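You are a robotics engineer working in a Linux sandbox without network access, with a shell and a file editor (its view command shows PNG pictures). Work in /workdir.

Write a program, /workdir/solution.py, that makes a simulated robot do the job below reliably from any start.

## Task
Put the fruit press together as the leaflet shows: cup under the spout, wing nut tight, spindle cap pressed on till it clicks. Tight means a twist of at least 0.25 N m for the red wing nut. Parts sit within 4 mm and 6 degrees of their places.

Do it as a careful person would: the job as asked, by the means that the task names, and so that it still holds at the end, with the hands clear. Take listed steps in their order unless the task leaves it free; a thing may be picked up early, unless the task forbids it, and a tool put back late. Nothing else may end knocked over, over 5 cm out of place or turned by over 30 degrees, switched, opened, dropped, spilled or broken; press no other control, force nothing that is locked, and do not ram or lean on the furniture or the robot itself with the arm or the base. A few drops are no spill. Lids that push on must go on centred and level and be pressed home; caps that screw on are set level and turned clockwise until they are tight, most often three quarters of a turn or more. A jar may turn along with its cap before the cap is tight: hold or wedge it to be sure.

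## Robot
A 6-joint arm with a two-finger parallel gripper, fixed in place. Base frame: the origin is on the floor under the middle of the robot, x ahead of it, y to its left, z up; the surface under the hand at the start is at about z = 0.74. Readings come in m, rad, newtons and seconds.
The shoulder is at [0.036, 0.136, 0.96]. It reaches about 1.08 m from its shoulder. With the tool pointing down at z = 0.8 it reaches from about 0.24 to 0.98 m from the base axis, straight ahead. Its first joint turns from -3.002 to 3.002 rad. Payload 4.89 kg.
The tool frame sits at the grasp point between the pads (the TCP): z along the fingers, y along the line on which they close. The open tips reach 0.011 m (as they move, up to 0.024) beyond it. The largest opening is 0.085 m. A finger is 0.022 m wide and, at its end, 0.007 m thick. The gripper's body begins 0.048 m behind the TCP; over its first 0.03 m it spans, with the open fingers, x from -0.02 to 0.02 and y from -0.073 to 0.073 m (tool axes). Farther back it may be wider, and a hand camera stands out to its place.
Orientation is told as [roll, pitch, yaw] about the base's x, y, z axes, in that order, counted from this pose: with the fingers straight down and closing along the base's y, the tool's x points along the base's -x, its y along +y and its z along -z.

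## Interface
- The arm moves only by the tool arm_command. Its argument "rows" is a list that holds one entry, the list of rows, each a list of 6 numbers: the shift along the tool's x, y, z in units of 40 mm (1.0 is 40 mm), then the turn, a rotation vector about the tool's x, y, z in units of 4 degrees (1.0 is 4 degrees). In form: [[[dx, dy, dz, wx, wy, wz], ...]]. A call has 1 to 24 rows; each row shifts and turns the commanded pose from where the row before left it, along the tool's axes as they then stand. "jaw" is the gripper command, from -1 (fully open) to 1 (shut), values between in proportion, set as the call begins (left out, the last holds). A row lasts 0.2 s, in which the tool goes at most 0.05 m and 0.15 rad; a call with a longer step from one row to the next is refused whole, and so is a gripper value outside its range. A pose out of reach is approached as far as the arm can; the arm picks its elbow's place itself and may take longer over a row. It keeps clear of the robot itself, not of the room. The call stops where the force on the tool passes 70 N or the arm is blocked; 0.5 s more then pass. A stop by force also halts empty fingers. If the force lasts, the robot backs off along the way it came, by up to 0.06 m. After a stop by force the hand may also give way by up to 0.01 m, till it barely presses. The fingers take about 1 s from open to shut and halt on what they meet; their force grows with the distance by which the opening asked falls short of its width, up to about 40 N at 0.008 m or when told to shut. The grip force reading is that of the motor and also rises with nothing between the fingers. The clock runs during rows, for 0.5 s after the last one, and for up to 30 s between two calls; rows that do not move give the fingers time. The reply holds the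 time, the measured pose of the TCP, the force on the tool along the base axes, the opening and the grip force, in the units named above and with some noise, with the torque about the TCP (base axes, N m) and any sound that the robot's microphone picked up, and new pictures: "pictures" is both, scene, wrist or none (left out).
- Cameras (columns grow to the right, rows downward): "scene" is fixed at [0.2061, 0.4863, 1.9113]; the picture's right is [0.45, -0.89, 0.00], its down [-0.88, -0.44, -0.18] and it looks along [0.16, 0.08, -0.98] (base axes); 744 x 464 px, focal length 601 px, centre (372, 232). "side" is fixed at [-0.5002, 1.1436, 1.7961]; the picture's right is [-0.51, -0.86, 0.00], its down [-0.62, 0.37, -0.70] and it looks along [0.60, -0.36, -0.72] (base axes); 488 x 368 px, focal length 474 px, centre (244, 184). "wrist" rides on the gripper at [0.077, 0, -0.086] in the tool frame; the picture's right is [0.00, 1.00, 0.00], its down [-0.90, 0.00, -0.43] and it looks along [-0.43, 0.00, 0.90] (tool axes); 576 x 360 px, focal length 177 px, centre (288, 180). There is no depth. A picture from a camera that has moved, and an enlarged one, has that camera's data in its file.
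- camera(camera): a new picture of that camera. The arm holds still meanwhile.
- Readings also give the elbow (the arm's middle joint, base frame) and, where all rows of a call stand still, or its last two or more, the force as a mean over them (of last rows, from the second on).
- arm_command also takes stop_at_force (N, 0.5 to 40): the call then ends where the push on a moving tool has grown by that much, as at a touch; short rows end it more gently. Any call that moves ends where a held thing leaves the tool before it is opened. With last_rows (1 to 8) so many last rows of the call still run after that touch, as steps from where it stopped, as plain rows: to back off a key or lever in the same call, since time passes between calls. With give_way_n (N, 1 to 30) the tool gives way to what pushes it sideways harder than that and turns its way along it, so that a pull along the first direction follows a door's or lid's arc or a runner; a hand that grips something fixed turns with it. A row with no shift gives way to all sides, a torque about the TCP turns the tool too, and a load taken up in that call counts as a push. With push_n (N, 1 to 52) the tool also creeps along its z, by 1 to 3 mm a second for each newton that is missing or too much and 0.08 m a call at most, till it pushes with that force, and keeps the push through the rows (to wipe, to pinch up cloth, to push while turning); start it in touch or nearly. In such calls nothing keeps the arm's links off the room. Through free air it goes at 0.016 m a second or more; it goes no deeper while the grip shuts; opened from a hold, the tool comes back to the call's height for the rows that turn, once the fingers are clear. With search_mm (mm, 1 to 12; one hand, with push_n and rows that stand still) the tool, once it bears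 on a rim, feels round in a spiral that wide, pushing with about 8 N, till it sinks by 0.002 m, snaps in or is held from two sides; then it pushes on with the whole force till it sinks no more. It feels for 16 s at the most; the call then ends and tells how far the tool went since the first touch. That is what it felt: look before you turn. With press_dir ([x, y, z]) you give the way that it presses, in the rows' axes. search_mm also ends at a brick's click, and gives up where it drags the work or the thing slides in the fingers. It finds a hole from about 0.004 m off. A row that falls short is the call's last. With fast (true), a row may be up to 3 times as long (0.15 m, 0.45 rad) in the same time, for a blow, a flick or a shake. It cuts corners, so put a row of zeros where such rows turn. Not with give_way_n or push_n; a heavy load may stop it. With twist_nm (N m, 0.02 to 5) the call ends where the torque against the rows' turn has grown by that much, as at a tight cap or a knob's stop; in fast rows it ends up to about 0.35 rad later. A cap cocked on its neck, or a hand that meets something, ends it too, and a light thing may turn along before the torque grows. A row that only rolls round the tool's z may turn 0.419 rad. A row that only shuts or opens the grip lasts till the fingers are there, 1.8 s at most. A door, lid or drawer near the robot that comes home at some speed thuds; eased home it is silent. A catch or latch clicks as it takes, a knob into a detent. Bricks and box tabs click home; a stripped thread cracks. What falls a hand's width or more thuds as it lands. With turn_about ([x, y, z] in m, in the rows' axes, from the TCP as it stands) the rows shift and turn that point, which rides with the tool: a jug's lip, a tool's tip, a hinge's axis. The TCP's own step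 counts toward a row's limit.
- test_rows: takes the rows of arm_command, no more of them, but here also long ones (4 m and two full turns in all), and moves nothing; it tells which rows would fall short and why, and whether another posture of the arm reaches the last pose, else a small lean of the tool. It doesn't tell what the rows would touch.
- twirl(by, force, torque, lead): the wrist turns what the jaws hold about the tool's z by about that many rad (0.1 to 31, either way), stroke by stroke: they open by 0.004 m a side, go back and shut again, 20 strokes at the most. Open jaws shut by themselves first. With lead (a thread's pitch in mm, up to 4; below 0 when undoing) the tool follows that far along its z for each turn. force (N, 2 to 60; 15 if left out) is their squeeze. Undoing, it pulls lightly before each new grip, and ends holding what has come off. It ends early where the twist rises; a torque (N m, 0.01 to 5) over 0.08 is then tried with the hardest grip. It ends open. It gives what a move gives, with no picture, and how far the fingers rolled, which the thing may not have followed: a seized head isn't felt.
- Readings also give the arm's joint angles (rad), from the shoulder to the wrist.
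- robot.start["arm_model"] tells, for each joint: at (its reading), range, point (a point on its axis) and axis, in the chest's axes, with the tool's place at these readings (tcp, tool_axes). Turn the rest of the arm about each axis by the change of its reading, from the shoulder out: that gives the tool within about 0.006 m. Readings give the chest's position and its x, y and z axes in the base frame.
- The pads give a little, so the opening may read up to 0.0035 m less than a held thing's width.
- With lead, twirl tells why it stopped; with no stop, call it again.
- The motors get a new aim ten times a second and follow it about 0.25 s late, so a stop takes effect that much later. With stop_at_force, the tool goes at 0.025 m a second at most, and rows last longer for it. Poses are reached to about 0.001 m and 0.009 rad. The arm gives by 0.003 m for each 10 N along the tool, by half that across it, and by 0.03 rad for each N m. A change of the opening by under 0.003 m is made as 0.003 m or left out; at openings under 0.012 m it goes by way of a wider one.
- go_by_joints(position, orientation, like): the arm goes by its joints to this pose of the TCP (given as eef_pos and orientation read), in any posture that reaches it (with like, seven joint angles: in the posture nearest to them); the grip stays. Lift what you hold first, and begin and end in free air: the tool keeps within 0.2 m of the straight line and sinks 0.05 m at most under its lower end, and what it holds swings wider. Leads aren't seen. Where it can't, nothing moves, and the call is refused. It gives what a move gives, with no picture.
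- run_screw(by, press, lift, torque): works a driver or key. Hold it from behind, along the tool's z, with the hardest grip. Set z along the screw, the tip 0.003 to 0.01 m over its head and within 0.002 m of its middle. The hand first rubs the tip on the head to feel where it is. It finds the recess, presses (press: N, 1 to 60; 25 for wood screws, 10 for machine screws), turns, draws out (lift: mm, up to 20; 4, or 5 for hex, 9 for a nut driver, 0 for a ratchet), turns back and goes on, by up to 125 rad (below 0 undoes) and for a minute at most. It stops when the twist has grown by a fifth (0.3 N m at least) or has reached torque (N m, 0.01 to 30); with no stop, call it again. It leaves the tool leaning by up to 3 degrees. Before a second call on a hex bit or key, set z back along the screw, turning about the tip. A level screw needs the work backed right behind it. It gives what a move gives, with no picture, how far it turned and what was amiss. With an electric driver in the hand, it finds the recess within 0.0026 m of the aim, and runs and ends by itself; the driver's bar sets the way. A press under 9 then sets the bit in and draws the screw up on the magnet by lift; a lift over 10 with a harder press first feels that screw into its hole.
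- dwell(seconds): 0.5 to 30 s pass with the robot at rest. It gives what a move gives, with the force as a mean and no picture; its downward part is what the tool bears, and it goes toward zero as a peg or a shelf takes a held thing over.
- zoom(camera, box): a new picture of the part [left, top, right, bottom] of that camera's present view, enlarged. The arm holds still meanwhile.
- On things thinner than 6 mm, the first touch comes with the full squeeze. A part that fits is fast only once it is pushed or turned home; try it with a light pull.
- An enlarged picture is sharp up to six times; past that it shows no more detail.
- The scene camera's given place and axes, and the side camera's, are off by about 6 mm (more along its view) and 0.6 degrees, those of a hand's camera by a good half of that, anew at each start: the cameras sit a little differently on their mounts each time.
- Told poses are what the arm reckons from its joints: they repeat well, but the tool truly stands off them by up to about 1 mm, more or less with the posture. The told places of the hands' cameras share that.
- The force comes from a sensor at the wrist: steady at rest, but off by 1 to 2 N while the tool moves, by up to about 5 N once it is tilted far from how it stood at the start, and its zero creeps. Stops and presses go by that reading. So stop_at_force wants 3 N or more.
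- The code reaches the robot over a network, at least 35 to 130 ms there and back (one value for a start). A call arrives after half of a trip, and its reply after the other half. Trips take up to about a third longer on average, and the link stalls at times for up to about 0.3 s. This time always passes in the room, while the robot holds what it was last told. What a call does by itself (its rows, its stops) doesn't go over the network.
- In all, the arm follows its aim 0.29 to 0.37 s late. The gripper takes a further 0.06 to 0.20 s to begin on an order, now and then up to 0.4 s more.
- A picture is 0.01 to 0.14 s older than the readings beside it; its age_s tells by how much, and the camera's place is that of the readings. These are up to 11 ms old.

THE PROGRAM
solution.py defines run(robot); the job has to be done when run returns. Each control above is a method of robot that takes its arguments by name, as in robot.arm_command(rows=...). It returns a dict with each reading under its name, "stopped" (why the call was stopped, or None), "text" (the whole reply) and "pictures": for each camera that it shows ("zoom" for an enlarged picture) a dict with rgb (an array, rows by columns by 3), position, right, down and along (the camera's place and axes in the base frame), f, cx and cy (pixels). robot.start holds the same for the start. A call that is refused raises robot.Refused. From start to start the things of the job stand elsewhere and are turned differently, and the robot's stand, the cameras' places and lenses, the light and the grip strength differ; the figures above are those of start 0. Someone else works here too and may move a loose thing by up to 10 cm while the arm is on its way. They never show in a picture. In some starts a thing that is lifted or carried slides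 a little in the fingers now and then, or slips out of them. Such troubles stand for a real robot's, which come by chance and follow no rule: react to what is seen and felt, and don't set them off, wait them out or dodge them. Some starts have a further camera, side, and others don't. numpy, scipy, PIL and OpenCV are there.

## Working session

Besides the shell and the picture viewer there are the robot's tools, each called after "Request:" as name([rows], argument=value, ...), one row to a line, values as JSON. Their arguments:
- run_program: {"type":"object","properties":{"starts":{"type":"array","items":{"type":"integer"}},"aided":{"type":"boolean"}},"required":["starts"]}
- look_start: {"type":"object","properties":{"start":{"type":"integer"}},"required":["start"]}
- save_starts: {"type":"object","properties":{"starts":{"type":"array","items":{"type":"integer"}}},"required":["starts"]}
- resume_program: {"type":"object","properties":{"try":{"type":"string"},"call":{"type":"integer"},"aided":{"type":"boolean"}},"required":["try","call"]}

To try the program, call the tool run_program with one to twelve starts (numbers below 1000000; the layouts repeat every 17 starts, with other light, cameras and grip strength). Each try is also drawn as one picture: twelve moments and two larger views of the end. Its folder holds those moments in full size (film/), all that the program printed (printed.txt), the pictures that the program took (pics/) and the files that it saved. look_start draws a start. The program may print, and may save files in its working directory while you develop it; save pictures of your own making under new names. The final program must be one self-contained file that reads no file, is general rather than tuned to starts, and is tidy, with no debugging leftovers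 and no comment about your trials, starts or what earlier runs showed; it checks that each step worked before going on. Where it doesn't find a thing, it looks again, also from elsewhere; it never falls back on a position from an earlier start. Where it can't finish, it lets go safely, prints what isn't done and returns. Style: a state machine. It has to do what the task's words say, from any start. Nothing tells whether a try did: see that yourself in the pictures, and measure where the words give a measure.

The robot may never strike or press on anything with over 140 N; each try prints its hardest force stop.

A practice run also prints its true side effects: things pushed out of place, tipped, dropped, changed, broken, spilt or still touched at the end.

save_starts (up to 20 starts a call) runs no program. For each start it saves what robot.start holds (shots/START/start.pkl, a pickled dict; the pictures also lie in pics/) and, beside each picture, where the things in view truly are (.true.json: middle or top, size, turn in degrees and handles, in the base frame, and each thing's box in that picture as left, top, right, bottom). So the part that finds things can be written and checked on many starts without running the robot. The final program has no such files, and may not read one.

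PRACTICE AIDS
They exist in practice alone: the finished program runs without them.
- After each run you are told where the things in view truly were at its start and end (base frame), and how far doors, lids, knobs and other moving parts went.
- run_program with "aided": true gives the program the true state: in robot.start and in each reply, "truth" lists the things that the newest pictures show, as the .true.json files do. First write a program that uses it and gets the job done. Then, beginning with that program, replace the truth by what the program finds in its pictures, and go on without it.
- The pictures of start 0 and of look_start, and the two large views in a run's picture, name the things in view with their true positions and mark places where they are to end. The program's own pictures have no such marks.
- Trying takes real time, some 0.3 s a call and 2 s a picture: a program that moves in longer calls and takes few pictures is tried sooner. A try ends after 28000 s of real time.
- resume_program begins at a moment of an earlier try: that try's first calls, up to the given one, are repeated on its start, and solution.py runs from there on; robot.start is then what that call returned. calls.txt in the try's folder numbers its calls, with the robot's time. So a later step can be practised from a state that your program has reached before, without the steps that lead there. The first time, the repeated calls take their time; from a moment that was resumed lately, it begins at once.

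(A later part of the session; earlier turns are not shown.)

View /workdir/pics/m1.png

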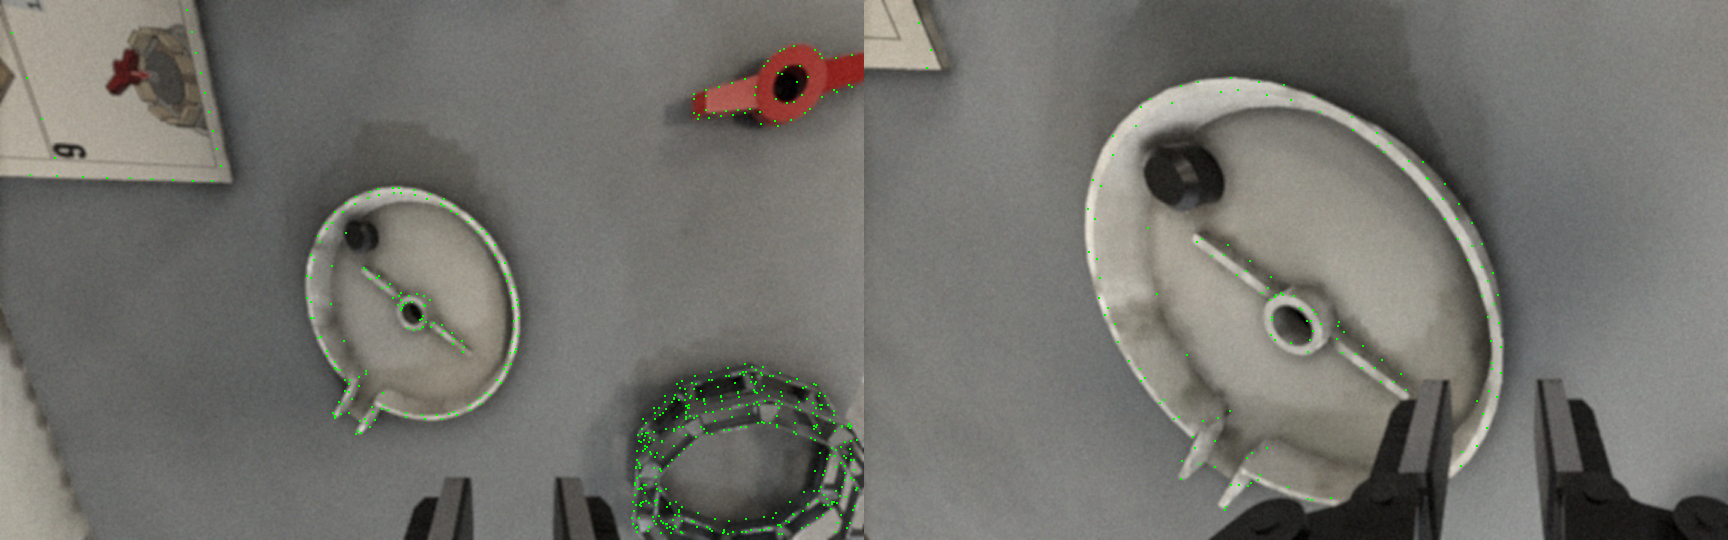

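```bash
cd /workdir && wc -l src/*.py && cat src/00_head.py src/10_geometry.py src/20_models.py
```

```text
   13 src/00_head.py
  231 src/10_geometry.py
  142 src/20_models.py
   65 src/30_robot_model.py
  417 src/40_vision.py
  112 src/50_planning.py
  138 src/60_arm.py
  131 src/65_world.py
  673 src/70_job.py
 1922 total
"""Assembles the fruit press as its leaflet shows. Lengths are in mm, angles in rad, poses are 4x4 matrices."""
import contextlib
import copy
import functools
import itertools
from collections import Counter, namedtuple
from typing import NamedTuple

import cv2
import numpy as np
from scipy.spatial import ConvexHull
from scipy.spatial.distance import cdist
from scipy.spatial.transform import Rotation
# ---------------------------------------------------------------- geometry

X, Y, Z = np.eye(3)


def unit(v):
    return np.asarray(v, float) / np.linalg.norm(v)


def wrap(angle, period=2 * np.pi):
    return (angle + period / 2) % period - period / 2


def heading(angle):
    return np.array([np.cos(angle), np.sin(angle), 0.0])


def pose(shift=(0, 0, 0), turn=(0, 0, 0)):
    """A 4x4 pose from a shift and a rotation vector."""
    T = np.eye(4)
    T[:3, :3] = cv2.Rodrigues(np.asarray(turn, float))[0]
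    T[:3, 3] = shift
    return T


def flat(x, y, z, yaw=0.0):
    return pose((x, y, z), (0, 0, yaw))


def frame(origin, y_axis, z_axis):
    T = np.eye(4)
    T[:3, :3] = np.c_[np.cross(y_axis, z_axis), y_axis, z_axis]
    T[:3, 3] = origin
    return T


inverse = np.linalg.inv


def carry(T, points):
    return np.asarray(points, float) @ T[:3, :3].T + T[:3, 3]


def shifted(T, by):
    return pose(by) @ T


def turned(T, turn, about):
    """T turned by a rotation vector of the outer frame about a point of that frame."""
    return pose(about, turn) @ pose(-np.asarray(about, float)) @ T


def turn_of(T):
    return Rotation.from_matrix(T[:3, :3]).as_rotvec()


def yaw_of(T):
    return np.arctan2(T[1, 0] - T[0, 1], T[0, 0] + T[1, 1])


def tilt_of(T):
    return np.arccos(np.clip(T[2, 2], -1, 1))


def gap(A, B):
    """Distance and angle between two poses."""
    return np.linalg.norm(A[:3, 3] - B[:3, 3]), np.linalg.norm(turn_of(inverse(A) @ B))


def between(A, B, share):
    T = A @ pose(turn=share * turn_of(inverse(A) @ B))
    T[:3, 3] = A[:3, 3] + share * (B[:3, 3] - A[:3, 3])
    return T


def box(xs, ys, zs):
    return np.array(list(itertools.product(xs, ys, zs)), float)


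def prism(outline, zs):
    return np.array([(x, y, z) for x, y in outline for z in zs], float)


def lathe(profile, sides=24, angles=None):
    """Corners of a convex solid of revolution, from (radius, height) pairs."""
    angles = np.arange(sides) * 2 * np.pi / sides if angles is None else angles
    widen = 1 + (angles[1] - angles[0]) ** 2 / 12
    return np.array([(r * widen * np.cos(a), r * widen * np.sin(a), z) for r, z in profile for a in angles])


def tube(profile, sides=16, skip=0.0):
    """A hollow solid of revolution as convex wedges, open over +-skip about its x axis."""
    cuts = np.linspace(skip, 2 * np.pi - skip, sides + 1)
    return [lathe(profile, angles=cuts[i:i + 2]) for i in range(sides)]


def around(solids, count):
    return [carry(flat(0, 0, 0, 2 * np.pi * i / count), s) for i in range(count) for s in solids]


class Shape:
    """A rigid thing as a union of convex solids, each with the name of its colour. A `screen` has no edges."""

    def __init__(self, **solids):
        self.solids = [np.asarray(s, float) for group in solids.values() for s in group]
        self.colours = np.array([name for name, group in solids.items() for _ in group])
        self.planes, ends, normals, first = [], [], [], 0
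        for corners, colour in zip(self.solids, self.colours):
            hull = ConvexHull(corners)
            _, unique = np.unique(np.round(hull.equations, 4), axis=0, return_index=True)
            self.planes.append(hull.equations[unique])
            face = hull.equations[:, :3]
            for i, neighbours in enumerate(hull.neighbors if colour != 'screen' else ()):
                for k, j in enumerate(neighbours):
                    if j > i and face[i] @ face[j] < 0.9999:
                        ends.append(first + np.delete(hull.simplices[i], k))
                        normals.append((face[i], face[j]))
            first += len(corners)
        self.corners = np.vstack(self.solids)
        self.edge_ends, self.edge_normals = np.array(ends), np.array(normals)
        self.centres = np.array([(s.min(0) + s.max(0)) / 2 for s in self.solids])
        self.halves = np.array([np.ptp(s, axis=0) / 2 for s in self.solids])
        self.radii = np.array([np.linalg.norm(s - c, axis=1).max() for s, c in zip(self.solids, self.centres)])
        self.middle = (self.corners.min(0) + self.corners.max(0)) / 2
        self.radius = np.linalg.norm(self.corners - self.middle, axis=1).max()

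    def skeleton(self):
        """Points along the edges, a few mm apart."""
        points = np.vstack([np.linspace(a, b, int(np.linalg.norm(b - a) / 5) + 2) for a, b in self.corners[self.edge_ends]])
        return points[np.unique(np.round(points / 2.5), axis=0, return_index=True)[1]]

    def with_edges_along(self, line):
        """The shape with only those of its edges that run more or less along a line."""
        spans = np.diff(self.corners[self.edge_ends], axis=1)[:, 0]
        shape, along = copy.copy(self), abs(spans @ line) > 0.3 * np.linalg.norm(spans, axis=1)
        shape.edge_ends, shape.edge_normals = self.edge_ends[along], self.edge_normals[along]
        return shape

    def cast(self, eye, rays):
        """Distance to the first hit of each unit ray, the normal there and the solid hit (-1: none)."""
        depth, normal, solid = np.full(len(rays), np.inf), np.zeros((len(rays), 3)), np.full(len(rays), -1)
        to = self.centres - eye
        near = (to @ rays.T) ** 2 > ((to ** 2).sum(1) - self.radii ** 2)[:, None]
        for i in np.flatnonzero(near.any(1)):
            k, planes = np.flatnonzero(near[i]), self.planes[i]
            slope = rays[k] @ planes[:, :3].T + 1e-12
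            t = -(planes[:, :3] @ eye + planes[:, 3]) / slope
            enters = np.where(slope < 0, t, -np.inf)
            face, t_in = enters.argmax(1), enters.max(1)
            hit = (t_in < np.where(slope > 0, t, np.inf).min(1)) & (t_in > 0) & (t_in < depth[k])
            depth[k[hit]], normal[k[hit]], solid[k[hit]] = t_in[hit], planes[face[hit], :3], i
        return depth, normal, solid

    def distance(self, points, within):
        """A lower bound of each point's distance from the shape, up to `within`; below 0 inside."""
        least = np.full(len(points), float(within))
        near = cdist(self.centres, points) < self.radii[:, None] + within
        for i in np.flatnonzero(near.any(1)):
            from_faces = (points[near[i]] @ self.planes[i][:, :3].T + self.planes[i][:, 3]).max(1)
            from_box = np.linalg.norm(np.maximum(abs(points[near[i]] - self.centres[i]) - self.halves[i], 0), axis=1)
            least[near[i]] = np.minimum(least[near[i]], np.where(from_faces > 0, np.maximum(from_faces, from_box), from_faces))
        return least


class Thing:
    """A shape at a place. It may ride on another thing, and it is fitted to pictures about its pivot.

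    Its snags are the tool poses from which the hand has tried in vain to take it."""

    def __init__(self, shape, place, kind=None, carrier=None):
        self.shape, self.place, self.kind, self.carrier = shape, place, kind, carrier
        self.pivot, self.snags = inverse(place) @ pose(self.middle), []

    @property
    def middle(self):
        return carry(self.place, self.shape.middle)

    @property
    def corners(self):
        return carry(self.place, self.shape.corners)

    @property
    def tipped(self):
        return tilt_of(self.place) > 0.9

    @property
    def pinches(self):
        """Those of its kind's pinches that come from above as it lies."""
        return [pinch for pinch in self.kind.pinches if self.place[2, :3] @ pinch.down < -0.65]

    @property
    def lie(self):
        """Which of its kind's rests is most like the way it lies."""
        return np.argmax([rest[2, :3] @ self.place[2, :3] for rest in self.kind.rests])

    @property
    def astray(self):
        """Whether it has fallen over, or on something that isn't meant to bear it."""
        return not self.carrier and (tilt_of(self.place) > 0.1 or self.place[2, 3] > TABLE + 2.5)

    @property
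    def bottom(self):
        """The thing itself, or the one on the table that bears it."""
        return self.carrier.bottom if self.carrier else self

    def at(self, place):
        return Thing(self.shape, place, self.kind)

    def cast(self, eye, rays):
        return self.shape.cast(carry(inverse(self.place), eye), rays @ self.place[:3, :3])

    def distance(self, points, within):
        points = points[np.linalg.norm(points - self.middle, axis=1) < self.shape.radius + within]
        return self.shape.distance(carry(inverse(self.place), points), within).min(initial=within)

    def apart(self, other, within):
        """The room between two things, up to `within`."""
        if np.linalg.norm(self.middle - other.middle) > self.shape.radius + other.shape.radius + within:
            return within
        return min(a.distance(carry(b.place, b.shape.skeleton), within) for a, b in ((self, other), (other, self)))


def joined(base, riders, screens=()):
    """A thing and those that ride on it, as one. Those among the screens only hide what lies behind them."""
    solids = {}
    for thing in [base] + list(riders):
        for colour, solid in zip(thing.shape.colours, thing.shape.solids):
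            name = 'screen' if thing in screens else str(colour)
            solids.setdefault(name, []).append(carry(inverse(base.place) @ thing.place, solid))
    return Thing(Shape(**solids), base.place, base.kind)
# ---------------------------------------------------------------- the parts
# Each part is drawn standing on z = 0. The stand's origin lies under the spindle and its x axis points at the cup.

TABLE = 740.0
PAN_FLOOR, THREAD_TOP, SPINDLE_TOP = 84.0, 198.0, 211.0
STAVE_CIRCLE = 62.0

# A way to take a part: where the pads' lowest point lies, the line on which they close, the way the
# fingers point, the part's width there and the opening with which the hand comes.
Pinch = namedtuple('Pinch', 'tip across down width opening')


class Kind:
    """A sort of part: its shape, in how many turns about z it looks the same (0: in all), its pinches, and by how
    much the fingers are asked to shut on it.

    Each of its tips is a turn by which it may fall over, and the turn at which the hand then lets go of it again.
    What is left of its tilt there, it loses by itself or in a further move."""

    def __init__(self, name, shape, turns, pinches=(), squeeze=8, tips=()):
        def resting(turn):
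            middle, corners = carry(pose(turn=turn), shape.middle), carry(pose(turn=turn), shape.corners)
            return pose((*-middle[:2], TABLE - corners[:, 2].min()), turn)

        self.name, self.shape, self.turns, self.pinches, self.squeeze = name, shape, turns, list(pinches), squeeze
        self.rests, self.rightings = zip(*(map(resting, tip) for tip in [(0 * X, 0 * X), *tips]))


def all_round(pinch, count):
    turns = [flat(0, 0, 0, 2 * np.pi * i / count) for i in range(count)]
    return [Pinch(*(carry(T, v) for v in pinch[:3]), *pinch[3:]) for T in turns]


def spindle():
    return [lathe([(8, 80), (8, THREAD_TOP)]), lathe([(6, THREAD_TOP), (6, SPINDLE_TOP - 1.3), (4.7, SPINDLE_TOP)])]


def stand_shape():
    ring = tube([(27.5, 14), (30.5, 14), (32.2, 19), (29.2, 19)], 24)
    posts = [box((84, 95), (15.1 * s, 20 * s), (80, 97)) for s in (-1, 1)]
    return Shape(oak=[box((-76, 160), (-72, 72), (0, 14))] + [s + 124 * X for s in ring],
                 red=[lathe([(56, 74), (56, 80)], 40), lathe([(46, 14), (46, 19), (42, 22)], 32),
                      lathe([(20, 22), (20, 74)]), box((40, 95), (-20, 20), (74, 80))] + posts,
                 steel=spindle())


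def pan_shape():
    wall = tube([(72.9, 0), (76.1, 0), (81.7, 22), (78.5, 22)], 30, skip=0.165)
    floor = tube([(8.5, 0), (74.6, 0), (74.6, 4), (8.5, 4)], 16)
    boss = tube([(8.5, 4), (12, 4), (12, 16), (8.5, 16)], 16)
    ribs = around([box((-2, 2), (10, 48), (4, 10))], 2)
    spout = [box((74, 118.5), (11 * s, 14 * s), (0, 20)) for s in (-1, 1)] + [box((68, 118.5), (-11, 11), (0, 4))]
    return Shape(white=wall + floor + boss + ribs + spout)


def cage_shape():
    def band(profile):
        return [(r, side * r * np.tan(np.pi / 10), z) for r, z in profile for side in (-1, 1)]

    def hoop(low, top):
        side = np.array([(57, 14.75, low), (67, 14.75, low), (57, 14.75, top - 5), (67, 14.75, top - 5),
                         (55.8, 15.95, top), (68.2, 15.95, top)])
        return [band([(55, low), (57, low), (57, top - 5), (55.8, top), (55, top)]),
                band([(69, low), (67, low), (67, top - 5), (68.2, top), (69, top)]),
                np.vstack([side, carry(flat(0, 0, 0, np.pi / 5), side * (1, -1, 1))])]

    rod = lathe([(1.8, 14), (1.8, 54)], 8) + 65.7 * heading(np.pi / 10)
    return Shape(iron=around(hoop(0, 14) + hoop(54, 66) + [rod], 10))


def board_shape():
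    def arc(first, last, count):
        return [53.3 * heading(a)[:2] for a in np.linspace(first, last, count)]

    notch, end = np.arcsin(13 / 53.3), np.arccos(2.5 / 53.3)
    wing = prism([(2.5, 13)] + arc(notch, end, 9), (0, 14))
    middle = prism([(13, 13), (13, -13)] + arc(-notch, notch, 4), (0, 14))
    ridges = [np.vstack([box((18, 38), foot, (36, 39)), box((18, 38), top, (42,))])
              for foot, top in (((-35, -30.5), (-35, -32)), ((-9.5, 9.5), (-8, 8)), ((30.5, 35), (32, 35)))]
    return Shape(oak=[wing, wing * (1, -1, 1), middle, box((18, 38), (-35, 35), (14, 36))] + ridges)


def nut_shape():
    wing = [(x, side * (7 - (x - 14) * 0.07), z) for side in (-1, 1)
            for x, z in ((14, 2.5), (46, 10), (46, 24), (40, 26), (14, 19))]
    return Shape(red=tube([(8, 0), (16, 0), (16, 20), (8, 20)], 24) + around([wing], 2))


def leaflet_shape():
    """The sheet leans back along +x. Low ridges stand for the lines between its panels, patches for the drawings."""
    lines = [prism([(0, y - 1), (-0.4, y), (0, y + 1)], (6, 265)) for y in (-102.5, 0, 102.5)]
    lines += [prism([(0, z - 1), (-0.4, z), (0, z + 1)], (-205, 205))[:, (0, 2, 1)] for z in (92, 178, 265)]
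    patch = np.vstack([box((0,), (-28, 28), (-20, 20)), -0.5 * X])
    drawings = [patch + (0, y, z) for y in (-154, -51, 51, 154) for z in (33, 120, 206)]
    lean = pose((0, 0, 5), (0, np.pi / 6, 0))
    return Shape(white=[carry(lean, solid) for solid in [box((0, 0.5), (-210, 210), (0, 297))] + lines],
                 ink=[carry(lean, solid) for solid in drawings])


def rim_pinches():
    """The pan's wall has twenty flats, and the pads hold it steady only on the middle of one."""
    lean = np.radians(14.3)
    rim = Pinch(np.array([75.9, 0, 6.5]), heading(0) * np.cos(lean) - Z * np.sin(lean),
                -heading(0) * np.sin(lean) - Z * np.cos(lean), 2.7, 22)
    return all_round(rim, 20)[2:-1]


STAND = Kind('stand', stand_shape(), 1, [Pinch(140 * Z, heading(a), -Z, 14, 40) for a in (-0.4, 0, 0.4)])
SPINDLE_END = Shape(steel=[np.maximum(solid, (-9, -9, THREAD_TOP - 10)) for solid in spindle()])
BUILT_UP = Shape(bulk=[lathe([(90, 75), (90, 110), (77, 180), (50, 222)]), box((70, 160), (-36, 36), (14, 108))])
LEAFLET = Kind('leaflet', leaflet_shape(), 1)
RACK = Kind('rack', Shape(walnut=[box((-117, 117), (-41.5, 41.5), (0, 28))]), 2)
RACK_SLOTS = [flat(45 * i, 24 * j, 8) for j in (-1, 1) for i in range(-2, 3)]
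CUP = Kind('cup', Shape(blue=tube([(22.5, 0), (25, 0), (28, 52), (25.5, 52)], 24) + [lathe([(24, 0), (24, 3)])]), 0,
           all_round(Pinch(30 * Z, Y, -Z, 55, 76), 12)[:6] + [Pinch(np.array([0, -10, 40]), X, -Y, 55, 76)],
           squeeze=4, tips=[(1.513 * X, 0 * X)])
PAN = Kind('pan', pan_shape(), 1, rim_pinches())
CAGE = Kind('cage', cage_shape(), 10, all_round(Pinch(np.array([62, 0, 52.5]), X, -Z, 14, 32), 10))
STAVE = Kind('stave', Shape(pine=[np.vstack([box((-14, 14), (-4.5, 4.5), (4, 88)), box((-12, 12), (-2.5, 2.5), (0,))])]), 2,
             [Pinch(70 * Z, Y, -Z, 9, 24), Pinch(66 * Z, X, -Z, 28, 44)]
             + [Pinch(np.array([0, -3, z]), X, -Y, 28, 44) for z in (74, 56, 40)], tips=[(np.pi / 2 * X, 0 * X)])
BOARD = Kind('board', board_shape(), 1,
             [Pinch(np.array([28, 0, 17]), X, -Z, 20, 42), Pinch(np.array([26, 0, 17]), Y, -Z, 70, 85),
              Pinch(np.array([20.3, 0, 38.9]), Y, unit((-0.873, 0, 0.487)), 70, 85),
              Pinch(np.array([37.5, 0, 36]), Y, unit((0.873, 0, 0.487)), 70, 85)],
             tips=[(-2.08 * Y, -0.5 * Y), (2.07 * Y, 0.5 * Y)])
BOARD_TOOTH = Pinch(np.array([20.5, 0, 34.3]), Y, unit((-0.05, 0, -1)), 19, 31)
BLOCK = Kind('block', Shape(walnut=[box((-38, 38), (-10, 10), (0, 38))]), 2,
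             [Pinch(np.array([23 * s, 0, 18]), Y, unit((-0.08 * s, 0, -1)), 20, 28) for s in (-1, 0, 1)]
             + [Pinch(8 * Z, X, -Z, 76, 85), Pinch(np.array([0, -7, 19]), X, -Y, 76, 85),
                Pinch(np.array([0, -7, 19]), Z, -Y, 38, 54)], tips=[(np.pi / 2 * X, 0 * X)])
PLATE = Kind('plate', Shape(black=tube([(8.7, 0), (38, 0), (38, 6), (8.7, 6)], 24)
                            + tube([(8.7, 6), (15, 6), (15, 22), (8.7, 22)], 24)), 0,
             all_round(Pinch(8.5 * Z, Y, -Z, 30, 50), 12)[:6] + all_round(Pinch(14 * Z, Y, Z, 76, 85), 12)[:6],
             tips=[(np.pi * Y, 1.3 * Y)])
NUT = Kind('wing nut', nut_shape(), 2,
           [Pinch(4 * Z, Y, -Z, 32, 52), Pinch(np.array([0, 2, 10]), Z, -Y, 20, 36), Pinch(10 * Z, Y, Z, 32, 42)],
           tips=[(np.pi / 2 * X, 0.72 * X), (2.64 * X, 1.3 * Y), (np.pi * X, 1.3 * Y)])
CAP = Kind('cap', Shape(black=[lathe([(11, 0), (11, 12), (8, 15)])]), 0,
           all_round(Pinch(2 * Z, Y, -Z, 22, 42), 12)[:6] + all_round(Pinch(np.array([0, 4, 13]), X, Z, 22, 38), 12)
           + [Pinch(np.array([0, -9, 14.5]), X, -Y, 22, 38), Pinch(np.array([0, -7, 7.5]), Z, -Y, 15, 28)],
           tips=[(np.pi / 2 * X, 0 * X), (np.pi * X, np.pi / 2 * X)])
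```

```bash
cd /workdir && cat src/30_robot_model.py src/40_vision.py
```

```text
# ---------------------------------------------------------------- the robot's build

SHOULDER = np.array([60.0, 0.0, 960.0])
UPPER_ARM, FOREARM, SIDE_OFFSET, WRIST_LINK, TOOL_LENGTH = 425.0, 392.0, 134.0, 100.0, 242.0
WRIST_RADIUS, FOREARM_RADIUS = 54.0, 72.0
REACH = 811.0
ROLL_RANGE = 2.95
FULL_OPENING = 85.3
CAMERA_MOUNT = pose((76.7, 0, -86.0), (0, -np.arcsin(0.4303), 0)) @ flat(0, 0, 0, np.pi / 2)

Posture = namedtuple('Posture', 'swing stretch roll joints')


def posture(tool):
    """The arm for a tool pose: first joint, distance from shoulder to wrist, last joint, and where the joints lie."""
    wrist = tool[:3, 3] - TOOL_LENGTH * tool[:3, 2] - SHOULDER
    swing = np.arctan2(wrist[1], wrist[0]) - np.arcsin(SIDE_OFFSET / max(np.hypot(*wrist[:2]), SIDE_OFFSET))
    side = heading(swing + np.pi / 2)
    back = unit(np.cross(side, tool[:3, 2]))
    knuckle = wrist + WRIST_LINK * back
    end = knuckle - SIDE_OFFSET * side
    stretch = np.linalg.norm(end)
    along = min((UPPER_ARM ** 2 - FOREARM ** 2 + stretch ** 2) / (2 * stretch), UPPER_ARM)
    elbow = (along * end + np.sqrt(UPPER_ARM ** 2 - along ** 2) * np.cross(end, side)) / stretch
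    roll = -np.arctan2(np.cross(tool[:3, 0], back) @ tool[:3, 2], tool[:3, 0] @ back)
    return Posture(swing, stretch, roll, SHOULDER + np.array([wrist + 90 * tool[:3, 2], wrist, knuckle, end, elbow]))


def reachable(tool):
    arm = posture(tool)
    return 300 < arm.stretch < REACH and abs(arm.roll) < ROLL_RANGE and tool[2, 2] < -0.4


def drawn_in(tool):
    """The pose, moved toward the robot as far as it takes to reach it."""
    for _ in range(100):
        arm = posture(tool)
        if arm.stretch < REACH:
            break
        tool = shifted(tool, -4 * heading(arm.swing))
    return tool


def fingertip(opening):
    """How far the fingers' ends lie beyond the TCP."""
    return np.sqrt(57.5 ** 2 - (37 - (FULL_OPENING - opening) / 2) ** 2) - 33


@functools.lru_cache(maxsize=None)
def hand_shape(opening):
    half, tip = opening / 2, fingertip(opening)

    def link(first, last, radius, depths):
        return [(side * depth, y + radius * np.cos(a), z + radius * np.sin(a)) for side in (-1, 1)
                for (y, z), depth in zip((first, last), depths) for a in (np.arange(8) + 0.5) * np.pi / 4]

    pad = [(side * x, y, z) for side in (-1, 1) for y in (half, half + 6.6)
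           for x, z in ((11, tip - 37.5), (11, tip - 2.5), (8.5, tip))]
    joint, pin = (half + 8.3, tip - 44.5), (half + 26, tip - 50.5)
    finger = [pad, box((-7.3, 7.3), (half + 6.6, half + 13.8), (tip - 38, tip - 6)), link(joint, pin, 6, (7.5, 7.5)),
              link(joint, (13.2, -77.5), 6, (13.5, 20)), link(pin, (61, tip - 94 - opening / 15), 6, (13, 13))]
    body = [np.vstack([box((-12, 12), (-22, 22), (-49,)), box((-24, 24), (-42, 42), (-83, -100))]),
            lathe([(38, -95), (38, -150)], 12), box((-54, -32), (-17, 17), (-121, -82))]
    stalk = [box((30, 95), (-13, 13), (-125, -88))]
    return Shape(black=around(finger, 2) + body, camera=stalk)
# ---------------------------------------------------------------- seeing

# Bounds on log(red / green), log(blue / green) and log(brightness), each counted from the room's grey.
COLOURS = {
    'red': ((0.6, -0.5, -2.5), (2.5, 0.25, 1)),
    'blue': ((-2, 0.15, -3.5), (-0.1, 2, 1)),
    'oak': ((0.17, -0.6, -1.8), (0.42, -0.26, 0.3)),
    'walnut': ((0.18, -0.33, -1.8), (0.55, -0.09, 0.1)),
    'pine': ((0.05, -0.4, -1), (0.21, -0.15, 0.7)),
    'white': ((-0.08, -0.16, 0.05), (0.1, 0.05, 2)),
    'ink': ((0.02, -0.6, -2), (2.5, -0.07, 0.15)),
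    'iron': ((-0.12, -0.1, -1.6), (0.1, 0.14, -0.27)),
    'black': ((-0.25, -0.3, -9), (0.25, 0.3, -1.1)),
}

# How far a thing may stand from where it is thought to be, along and about its pivot's axes, which three of
# these six ways are searched, and the offsets from which the search sets out.
Play = namedtuple('Play', 'spread ways starts', defaults=[[np.eye(4)]])
ON_TABLE = Play(np.array([15, 15, 0.01, 1e-4, 1e-4, 0.2]), [0, 1, 5])
SEATED = Play(np.array([1.5, 1.5, 0.01, 0.01, 0.01, 0.05]), [0, 1, 5])
THREADED = Play(np.array([0.5, 0.5, 5, 0.01, 0.01, 0.2]), [0, 2, 5],
                [flat(0, 0, up, i * np.pi / 16) for up in (-4, 0, 4) for i in range(-8, 8)])
ANY_WAY = Play(np.array([6, 6, 6, 0.08, 0.08, 0.15]), [0, 1, 2])
PROPPED = Play(np.array([15, 15, 15, 0.3, 0.3, 0.3]), [0, 1, 2])
UPRIGHT = Play(np.array([3, 3, 0.01, 1e-4, 1e-4, 1e-4]), [0, 1, 5])
CAMERA_PLAY = np.array([4, 4, 4, 0.007, 0.007, 0.007])

Sighting = namedtuple('Sighting', 'mark thing')
LIKELY, SURE = 0.3, 0.5


def grey_of(picture):
    return np.median(np.log(picture['rgb'].reshape(-1, 3) + 6.0), axis=0)


def camera_pose(picture):
    axes = Rotation.from_matrix(np.c_[picture['right'], picture['down'], picture['along']])
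    return pose(1000 * np.asarray(picture['position']), axes.as_rotvec())


def sample(image, pixels):
    """The image's values at sub-pixel places of any array shape; 0 outside it."""
    rows = pixels.reshape(len(pixels), -1, 2).astype(np.float32)
    return cv2.remap(image, rows, None, cv2.INTER_LINEAR).reshape(pixels.shape[:-1] + image.shape[2:])


class View:
    """A picture, its camera, and the things such as the hand that stand in its way."""

    def __init__(self, picture, correction, grey, screens=()):
        self.place = camera_pose(picture) @ correction
        self.focal, self.centre = picture['f'], np.array([picture['cx'], picture['cy']]) - 0.5
        self.rgb, self.grey, self.screens = picture['rgb'].astype(np.float32), grey, list(screens)
        self.size = np.array(self.rgb.shape[1::-1])
        self.tint, self.memo = None, {}
        logs = cv2.GaussianBlur(np.log(self.rgb + 20), (0, 0), 0.9)
        self.slopes = cv2.Sobel(logs, -1, 1, 0, scale=0.1125), cv2.Sobel(logs, -1, 0, 1, scale=0.1125)

    @property
    def eye(self):
        return self.place[:3, 3]

    def project(self, points):
        local = carry(inverse(self.place), points)
        return local[..., :2] / np.maximum(local[..., 2:], 1.0) * self.focal + self.centre

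    def rays(self, pixels):
        rays = np.c_[(pixels - self.centre) / self.focal, np.ones(len(pixels))] @ self.place[:3, :3].T
        return rays / np.linalg.norm(rays, axis=1)[:, None]

    def shows(self, pixels):
        return ((pixels > 3) & (pixels < self.size - 4)).all(-1)

    def scale(self, thing):
        """Pixels to the mm at a thing."""
        return self.focal / np.linalg.norm(thing.middle - self.eye)

    def edges(self, blur):
        """Per pixel, the edges' direction there as cosine and sine of the doubled angle, times their clearness."""
        if blur not in self.memo:
            along_x, along_y = self.slopes
            doubled = np.dstack([(along_y ** 2 - along_x ** 2).sum(2), -2 * (along_x * along_y).sum(2)])
            doubled /= np.linalg.norm(doubled, axis=2, keepdims=True) + 0.05 ** 2
            self.memo[blur] = cv2.GaussianBlur(doubled, (0, 0), blur)
        return self.memo[blur]

    def tones(self):
        """Per pixel, the three numbers by which colours are told."""
        logs = np.log(cv2.GaussianBlur(self.rgb, (0, 0), 1) + 6) - self.grey
        return np.float32(logs @ np.array([[1, -1, 0], [0, -1, 1], [1 / 3, 1 / 3, 1 / 3]]).T)

    def colour(self, name, shade=0.0):
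        """A mask of the pixels that have that colour, allowing for so much of shade or shine."""
        if (name, shade) not in self.memo:
            low, high = np.array(COLOURS[name]) + [(0, 0, -shade), (0, 0, shade / 2)]
            self.memo[name, shade] = cv2.inRange(self.tones, low, high).astype(np.float32) / 255
        return self.memo[name, shade]

    def tinted(self, thing):
        """The view with only those edges that have the thing's hue on one side. In shade a hue may stray farther."""
        view, points = copy.copy(self), surface(self, thing)[0]
        if len(points):
            tone = np.median(sample(self.tones, self.project(points)), axis=0)
            leeway = max(0.5 * np.linalg.norm(tone[:2]), 0.15) * (1 + np.clip(tone[2] - self.tones[..., 2], 0, 1))
            apart = np.linalg.norm(self.tones[..., :2] - tone[:2], axis=2) / leeway
            view.tint = cv2.GaussianBlur(1 / (1 + apart ** 6), (0, 0), 1.5)
        return view

    def cover(self, things):
        """A mask of the pixels that these things and the screens fill."""
        mask = np.zeros(self.rgb.shape[:2], np.uint8)
        for thing in list(things) + self.screens:
            for corners in (carry(thing.place, solid) for solid in thing.shape.solids):
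                if ((corners - self.eye) @ self.place[:3, 2]).min() > 10:
                    cv2.fillConvexPoly(mask, cv2.convexHull(np.round(self.project(corners)).astype(np.int32)), 1)
        return mask

    def unhidden(self, points, others):
        """Which of the points lie in the picture with nothing in front of them."""
        free = self.shows(self.project(points))
        away = np.linalg.norm(points - self.eye, axis=1)
        rays = (points - self.eye) / away[:, None]
        for other in self.screens + list(others):
            to = other.middle - self.eye
            near = free & ((rays @ to) ** 2 > to @ to - other.shape.radius ** 2)
            if near.any():
                free[near] = other.cast(self.eye, rays[near])[0] > away[near] - 1.5
        return free


class Outline:
    """Points on those edges of a thing that a view shows, in the thing's own frame."""

    def __init__(self, view, thing, others=(), most=500, spacing=3):
        self.view, self.thing = view, thing
        shape, eye = thing.shape, carry(inverse(thing.place), view.eye)
        first, last = shape.corners[shape.edge_ends.T]
        facing = np.einsum('ekc,ec->ek', shape.edge_normals, eye - first) > 0
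        sharp = shape.edge_normals.prod(1).sum(1) < 0.93
        edges = np.flatnonzero((facing[:, 0] != facing[:, 1]) | (sharp & facing.any(1)))
        first, span = first[edges], (last - first)[edges]
        lengths = np.linalg.norm(np.cross(span, first - eye), axis=1) / ((first - eye) ** 2).sum(1) * view.focal
        ends = np.cumsum(lengths)
        marks = np.arange(1, ends[-1], max(spacing, ends[-1] / most / 4))
        k = np.searchsorted(ends, marks)
        points, span = first[k] + span[k] * (1 - (ends[k] - marks) / lengths[k])[:, None], span[k]

        # An edge is real, and not a seam between two solids, where depth or slope differs on its two sides.
        side = np.cross(points - eye, span)
        side *= 0.04 / np.linalg.norm(side, axis=1)[:, None]
        rays = np.vstack([points + side, points - side]) - eye
        away = np.linalg.norm(rays, axis=1)
        depth, normal, _ = shape.cast(eye, rays / away[:, None])
        behind, normal = (depth - away).reshape(2, -1), normal.reshape(2, -1, 3)
        real = (abs(behind.min(0)) < 0.6) & ((behind.max(0) > 2) | (normal.prod(0).sum(1) < 0.87))
        points, span = points[real], span[real]
        seen = view.unhidden(carry(thing.place, points), [other for other in others if other is not thing])
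        self.points, self.tangents = points[seen], span[seen] / np.linalg.norm(span[seen], axis=1)[:, None]
        self.seen = seen.sum() / max(len(seen), 1)

    def pixels(self):
        """Where the points lie in the picture, and the edges' normals there."""
        pixels = self.view.project(carry(self.thing.place, self.points))
        along = self.view.project(carry(self.thing.place, self.points + 0.01 * self.tangents)) - pixels
        return pixels, along[:, ::-1] * (-1, 1) / (np.linalg.norm(along, axis=1)[:, None] + 1e-12)

    def match(self, reach):
        """For each point: the picture's normal, how many pixels along it the real edge lies, and its weight."""
        pixels, normals = self.pixels()
        steps = np.arange(-2 * reach, 2 * reach + 0.1, 0.5)
        line = pixels[:, None] + steps[:, None] * normals[:, None]
        beside = 1.5 * normals[:, None, ::-1] * (-1, 1)
        slopes = [sum(sample(slope, line + k * beside) for k in (-1, 0, 1)) / 3 for slope in self.view.slopes]
        profile = np.linalg.norm(slopes[0] * normals[:, :1, None] + slopes[1] * normals[:, 1:, None], axis=-1)
        aligned = (profile ** 2 / (np.square(slopes).sum((0, 3)) + 1e-9))[:, 1:-1] ** 4
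        left, here, right = profile[:, :-2], profile[:, 1:-1], profile[:, 2:]
        peak = (here >= left) * (here > right) * aligned
        if self.view.tint is not None:
            peak *= np.maximum(*(sample(self.view.tint, line[:, 1:-1] + k * normals[:, None]) for k in (-3, 3)))
        merit = peak * here / (here + 0.08) * np.exp(-0.5 * (steps[1:-1] / reach) ** 2)
        best = np.arange(len(merit)), merit.argmax(1)
        left, here, right = left[best], here[best], right[best]
        offsets = steps[1:-1][best[1]] + 0.25 * ((left - right) / np.minimum(left - 2 * here + right, -1e-9)).clip(-1, 1)
        return normals, offsets, peak[best] * here ** 2 / (here ** 2 + 0.03 ** 2)

    def support(self):
        """The share of the outline under which the picture has an edge."""
        if len(self.points) < 8:
            return 0.0
        leeway = max(1.0, 0.5 * self.view.scale(self.thing))
        _, offsets, weights = self.match(leeway)
        return np.mean(np.exp(-(offsets / leeway) ** 4) * np.sqrt(weights))


def fit(things, views, others, play, reaches=(1.5, 1, 0.7, 0.5), camera_play=None):
    """Moves the things till their outlines lie on the views' edges, which are sought within each reach in turn.

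    With camera_play the views' common camera moves too, and its move is returned."""
    def states():
        return [thing.place @ thing.pivot for thing in things] + [camera]

    camera = np.eye(4)
    priors = states()
    spreads = np.concatenate([play.spread] * len(things) + [np.full(6, 1e-9) if camera_play is None else camera_play])
    for turn, reach in enumerate(reaches):
        if turn % 3 == 0:
            outlines = [(i, Outline(view, thing, others)) for i, thing in enumerate(things) for view in views]
        moved = [inverse(prior) @ now for prior, now in zip(priors, states())]
        normal = np.diag(spreads ** -2.0)
        pull = -np.concatenate([np.r_[T[:3, 3], turn_of(T)] for T in moved]) / spreads ** 2
        for i, outline in outlines:
            if len(outline.points) < 8:
                continue
            view, thing = outline.view, outline.thing
            pixels = np.clip(reach * view.scale(thing), 1.2, 30)
            across, offsets, weights = outline.match(pixels)
            weights *= (1 + (offsets / (0.7 * pixels)) ** 2) ** -2 / pixels ** 2
            relative = inverse(view.place) @ thing.place
            local = carry(relative, outline.points)
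            rate = np.c_[across, -(across * local[:, :2]).sum(1) / local[:, 2]] * view.focal / local[:, 2:]
            own = rate @ (relative @ thing.pivot)[:3, :3]
            levers = carry(inverse(thing.pivot), outline.points)
            slope = np.c_[own, np.cross(levers, own), -rate, -np.cross(local, rate)]
            index = np.r_[6 * i:6 * i + 6, -6:0]
            normal[np.ix_(index, index)] += slope.T @ (slope * weights[:, None])
            pull[index] += slope.T @ (weights * offsets)
        *steps, camera_step = [pose(s[:3], s[3:]) for s in np.linalg.solve(normal, pull).reshape(-1, 6)]
        for thing, step in zip(things, steps):
            thing.place = thing.place @ thing.pivot @ step @ inverse(thing.pivot)
        camera = camera @ camera_step
        for view in views:
            view.place = view.place @ camera_step
    return camera


def settle(thing, view, others, play, span):
    """Searches within a span, from coarse to fine, for the place at which the outline meets the most edges."""
    outline, spacing, scale = Outline(view, thing, others, most=200), span / 3, view.scale(thing)
    points = carry(inverse(thing.pivot), outline.points)
    grid = np.zeros((343, 6))
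    grid[:, play.ways] = list(itertools.product(range(-3, 4), repeat=3))
    grid[:, 3:] /= max(40, np.linalg.norm(points, axis=1).max(initial=0))
    while len(points) >= 8 and spacing > max(0.4, 0.4 / scale):
        steps = spacing * grid
        moved = points @ Rotation.from_rotvec(-steps[:, 3:]).as_matrix() + steps[:, None, :3]
        edges = sample(view.edges(np.ceil(spacing * scale) / 2), view.project(carry(thing.place @ thing.pivot, moved)))
        merit = -((edges @ (1, -1j)) * (outline.pixels()[1] @ (1, 1j)) ** 2).real.mean(1)
        best = steps[np.argmax(merit - 1e-4 * np.linalg.norm(grid, axis=1))]
        thing.place = thing.place @ thing.pivot @ pose(best[:3], best[3:]) @ inverse(thing.pivot)
        spacing /= 3


def surface(view, thing, others=(), most=60):
    """Points on the thing's visible surface, and the names of their colours."""
    corners = view.project(thing.corners).clip(0, view.size)
    pixels = np.stack(np.meshgrid(*np.linspace(corners.min(0), corners.max(0), most).T), -1).reshape(-1, 2)
    rays = view.rays(pixels)
    depth, _, solid = thing.cast(view.eye, rays)
    hit = (solid >= 0) & np.isin(thing.shape.colours[solid], list(COLOURS))
    points, names = view.eye + rays[hit] * depth[hit, None], thing.shape.colours[solid[hit]]
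    seen = view.unhidden(points, [other for other in others if other is not thing])
    return points[seen], names[seen]


def colour_share(view, thing, others=()):
    """The share of the thing's visible surface that has the right colour."""
    points, names = surface(view, thing, others, 30)
    right = [sample(view.colour(name, 0.5), view.project(points[names == name])).sum() for name in set(names)]
    return sum(right) / max(len(points), 1)


def marks_from_above(thing, step):
    """What the thing shows from straight above: per channel, points about its middle and their values."""
    size = int(2 * thing.shape.radius / step) + 4
    above = dict(position=(thing.middle + 1e4 * Z) / 1000, right=X, down=-Y, along=-Z, f=1e4 / step,
                 cx=size / 2 + 4, cy=size / 2 + 4, rgb=np.zeros((size + 8, size + 8, 3)))
    view = View(above, np.eye(4), 0)
    points, names = surface(view, thing)
    marks = {name: (points[names == name], np.ones((names == name).sum()) / (names == name).sum() / len(set(names))) for name in set(names)}
    outline = Outline(view, thing, spacing=0.7)
    along = outline.tangents @ thing.place[:3, :3].T @ (1, 1j, 0)
    marks['edge'] = carry(thing.place, outline.points), along ** 2 / len(along)
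    return {name: (points - thing.middle * (1, 1, 0), values) for name, (points, values) in marks.items()}


def guesses(view, thing, known, area, step, count):
    """The places in an area (centre, radius) where the view's colours and edges best resemble the thing's."""
    half = int(thing.shape.radius / step) + 2
    cells = int(area[1] / step) + half
    offsets = np.arange(-cells, cells + 1) * step
    ground = np.stack(np.meshgrid(area[0][0] + offsets, area[0][1] + offsets, [0]), -1)[:, :, 0]
    unexplained = 1 - view.cover(known)
    blur = step * view.focal / np.linalg.norm(view.eye - (*area[0][:2], TABLE)) / 2

    def plan(name, height):
        pixels = view.project(ground + height * Z)
        if name != 'edge':
            image = sample(view.colour(name) * unexplained, pixels)
            return image - 0.8 * cv2.GaussianBlur(image, (0, 0), half / 3)
        edges = sample(view.edges(blur) * unexplained[..., None], pixels) @ (1, 1j)
        x_axis = np.gradient(pixels, axis=1) @ (1, 1j)
        return max(1, blur) * edges * np.exp(-2j * np.angle(x_axis))

    turns = thing.kind.turns if tilt_of(thing.place) < 0.3 else 1
    yaws = wrap(np.arange(0, 40, turns or 40) * np.pi / 20) / (turns or 1)
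    if thing.kind is LEAFLET:
        yaws = np.arctan2(area[0][1], area[0][0]) + np.linspace(-0.9, 0.9, 29)
    merit = np.zeros((len(yaws),) + ground.shape[:2], np.float32)
    for name, (points, values) in marks_from_above(thing, step).items():
        levels = np.round(points[:, 2] / (4 * step))
        for level in set(levels):
            image, layer = plan(name, points[levels == level, 2].mean()), levels == level
            for i, yaw in enumerate(yaws):
                column, row, _ = np.round(carry(flat(0, 0, 0, yaw), points[layer]) / step + half).astype(int).T
                kernel = np.zeros((2 * half + 1,) * 2, complex)
                np.add.at(kernel, (row, column), values[layer] * np.exp(2j * yaw * (name == 'edge')))
                merit[i] += cv2.filter2D(np.float32(image.real), -1, kernel.real)
                if name == 'edge':
                    merit[i] -= cv2.filter2D(np.float32(image.imag), -1, kernel.imag)

    merit *= np.hypot(*np.meshgrid(offsets, offsets)) < area[1]
    found = []
    while len(found) < count and merit.max() > 0.15:
        i, row, column = np.unravel_index(merit.argmax(), merit.shape)
        found.append(flat(*ground[row, column, :2], 0, yaws[i]) @ shifted(thing.place, -thing.middle * (1, 1, 0)))
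        apart = abs(np.arange(len(yaws)) - i)
        merit[np.ix_(np.minimum(apart, len(yaws) - apart) <= len(yaws) // 8,
                     abs(offsets - offsets[row]) < half * step / 2, abs(offsets - offsets[column]) < half * step / 2)] = 0
    return found


def likeness(view, thing, others):
    """From 0 to 1, how well the view bears out that the thing is at its place."""
    outline = Outline(view, thing, others)
    return outline.support() * np.sqrt(colour_share(view, thing, others)) * min(1, 2 * outline.seen)


def refined(view, thing, others, play, span):
    """A copy of the thing, fitted to the view within a span of its place, with its likeness."""
    trial = copy.copy(thing)
    settle(trial, view, others, play, span)
    fit([trial], [view], others, play)
    if not thing.kind.turns:
        trial.place = trial.place @ flat(0, 0, 0, -yaw_of(inverse(thing.place) @ trial.place))
    return Sighting(likeness(view, trial, others), trial)


def in_hand(view, part, tool, opening):
    """The likeliest sighting of a held part, which may have slid down between the pads or turned on them."""
    def sighting(place, reaches):
        held = Thing(crosswise, place)
        held.pivot = inverse(part.place) @ pads
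        fit([held], [view], (), Play(np.array([creep, 0.3, 3, sway, 0.06, sway]), []), reaches)
        mark = Outline(view, held).support() * sample(view.tint, view.project(carry(held.place, face))).mean() ** 2
        slide = held.place @ held.pivot
        doubt = np.linalg.norm((slide - pads)[:3, 3] * (0.025, 0.025, 0.005)) + 0.5 * gap(pads, slide)[1]
        return Sighting(mark - doubt, part.at(held.place))

    view, face = view.tinted(part), carry(inverse(part.place), surface(view, part)[0])
    pads, across = tool @ pose((fingertip(opening) - 8) * Z), part.place[:3, :3].T @ tool[:3, 1]
    crosswise, sway = part.shape.with_edges_along(across), np.ptp(part.shape.corners @ across) / 4000
    creep = 0.6 if part.kind is BLOCK else 2
    turns = [turn * Y for turn in (0, -0.04, 0.04, -0.08, 0.08)] + [sway * way for way in (X, -X, Z, -Z) if sway > 0.02]
    starts = [shifted(pads @ pose(turn=turn) @ inverse(pads) @ part.place, -down * Z) for down in (0, 3, 6, 9) for turn in turns]
    best = likeliest([sighting(place, (2.5, 2, 1.5, 1, 0.7, 0.5)) for place in starts])
    return likeliest([best, sighting(best.thing.place, (4, 3, 2, 1.5, 1, 0.7, 0.5))])


def let_down(view, part, others, play, height):
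    """The likeliest sighting of a part that was let go at its place, but may be caught up to so high, or aslant."""
    seated = likeliest([refined(view, part, others, play, 0)]
                       + [refined(view, part.at(part.place @ start), others, play, 4) for start in play.starts])
    if not height:
        return seated
    starts = [pose(up * Z, 0.09 * way) for up in np.arange(2, height, 5) for way in (0 * X, X, -X, Y, -Y)]
    mark, caught = likeliest([refined(view, part.at(part.place @ start), others, ANY_WAY, 4) for start in starts])
    offset = inverse(part.place) @ caught.place
    return Sighting(mark, caught) if mark > seated.mark + 0.17 and (offset[2, 3] > 3.5 or tilt_of(offset) > 0.06) else seated


def detect(view, thing, known, area, count=5):
    """Sightings of a resting thing wherever in the area the view may show it."""
    step = max(2.0, thing.shape.radius / 25)
    return [refined(view, thing.at(place), known, ON_TABLE, max(1.5 * step, 0.08 * thing.shape.radius))
            for place in guesses(view, thing, known, area, step, count)]


def fallen(views, part, others, area):
    """The likeliest sighting, in views from several sides, of a part that lies on the table or propped on something."""
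    def sighting(place, play, reaches):
        trial = part.at(place)
        fit([trial], views, twins, play, reaches)
        touch = min([trial.corners[:, 2].min() - TABLE] + [trial.apart(other, 5) for other in others])
        marks = sorted(likeness(view, trial, others) for view in views) if -2.5 < touch < 4 else [0]
        return Sighting(np.mean(marks[-2:]), trial)

    def seeds(height, known):
        return [(seen, view.eye) for view in views for rest in part.kind.rests
                for seen in detect(view, part.at(shifted(rest, height * Z)), known, area)]

    twins = [other for other in others if other.kind is part.kind]
    found = sorted(seeds(0, others), key=lambda seed: -seed[0].mark)[:8]
    level = likeliest([Sighting(0, part)] + [sighting(seen.thing.place, ON_TABLE, (2, 1.5, 1, 0.7, 0.5)) for seen, _ in found])
    if level.mark > SURE and all(level.thing.apart(other, 3) >= 3 for other in others):
        return level
    starts = []
    for (_, seen), eye in found[:2] + sorted(seeds(20, twins), key=lambda seed: -seed[0].mark)[:4]:
        ray = (eye - seen.middle) / (eye - seen.middle)[2]
        starts += [shifted(turned(seen.place, 0.3 * way, seen.middle), (TABLE + up - seen.corners[:, 2].min()) * ray)
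                   for up in (6, 16, 28) for way in (0 * X, X, -X, Y, -Y)]
    propped = likeliest([level] + [sighting(place, PROPPED, (8, 6, 4, 3, 2, 1.5, 1, 0.7, 0.5)) for place in starts])
    return propped if propped.mark > level.mark + 0.08 else level


def likeliest(sightings):
    return max(sightings, key=lambda sighting: sighting.mark)
```

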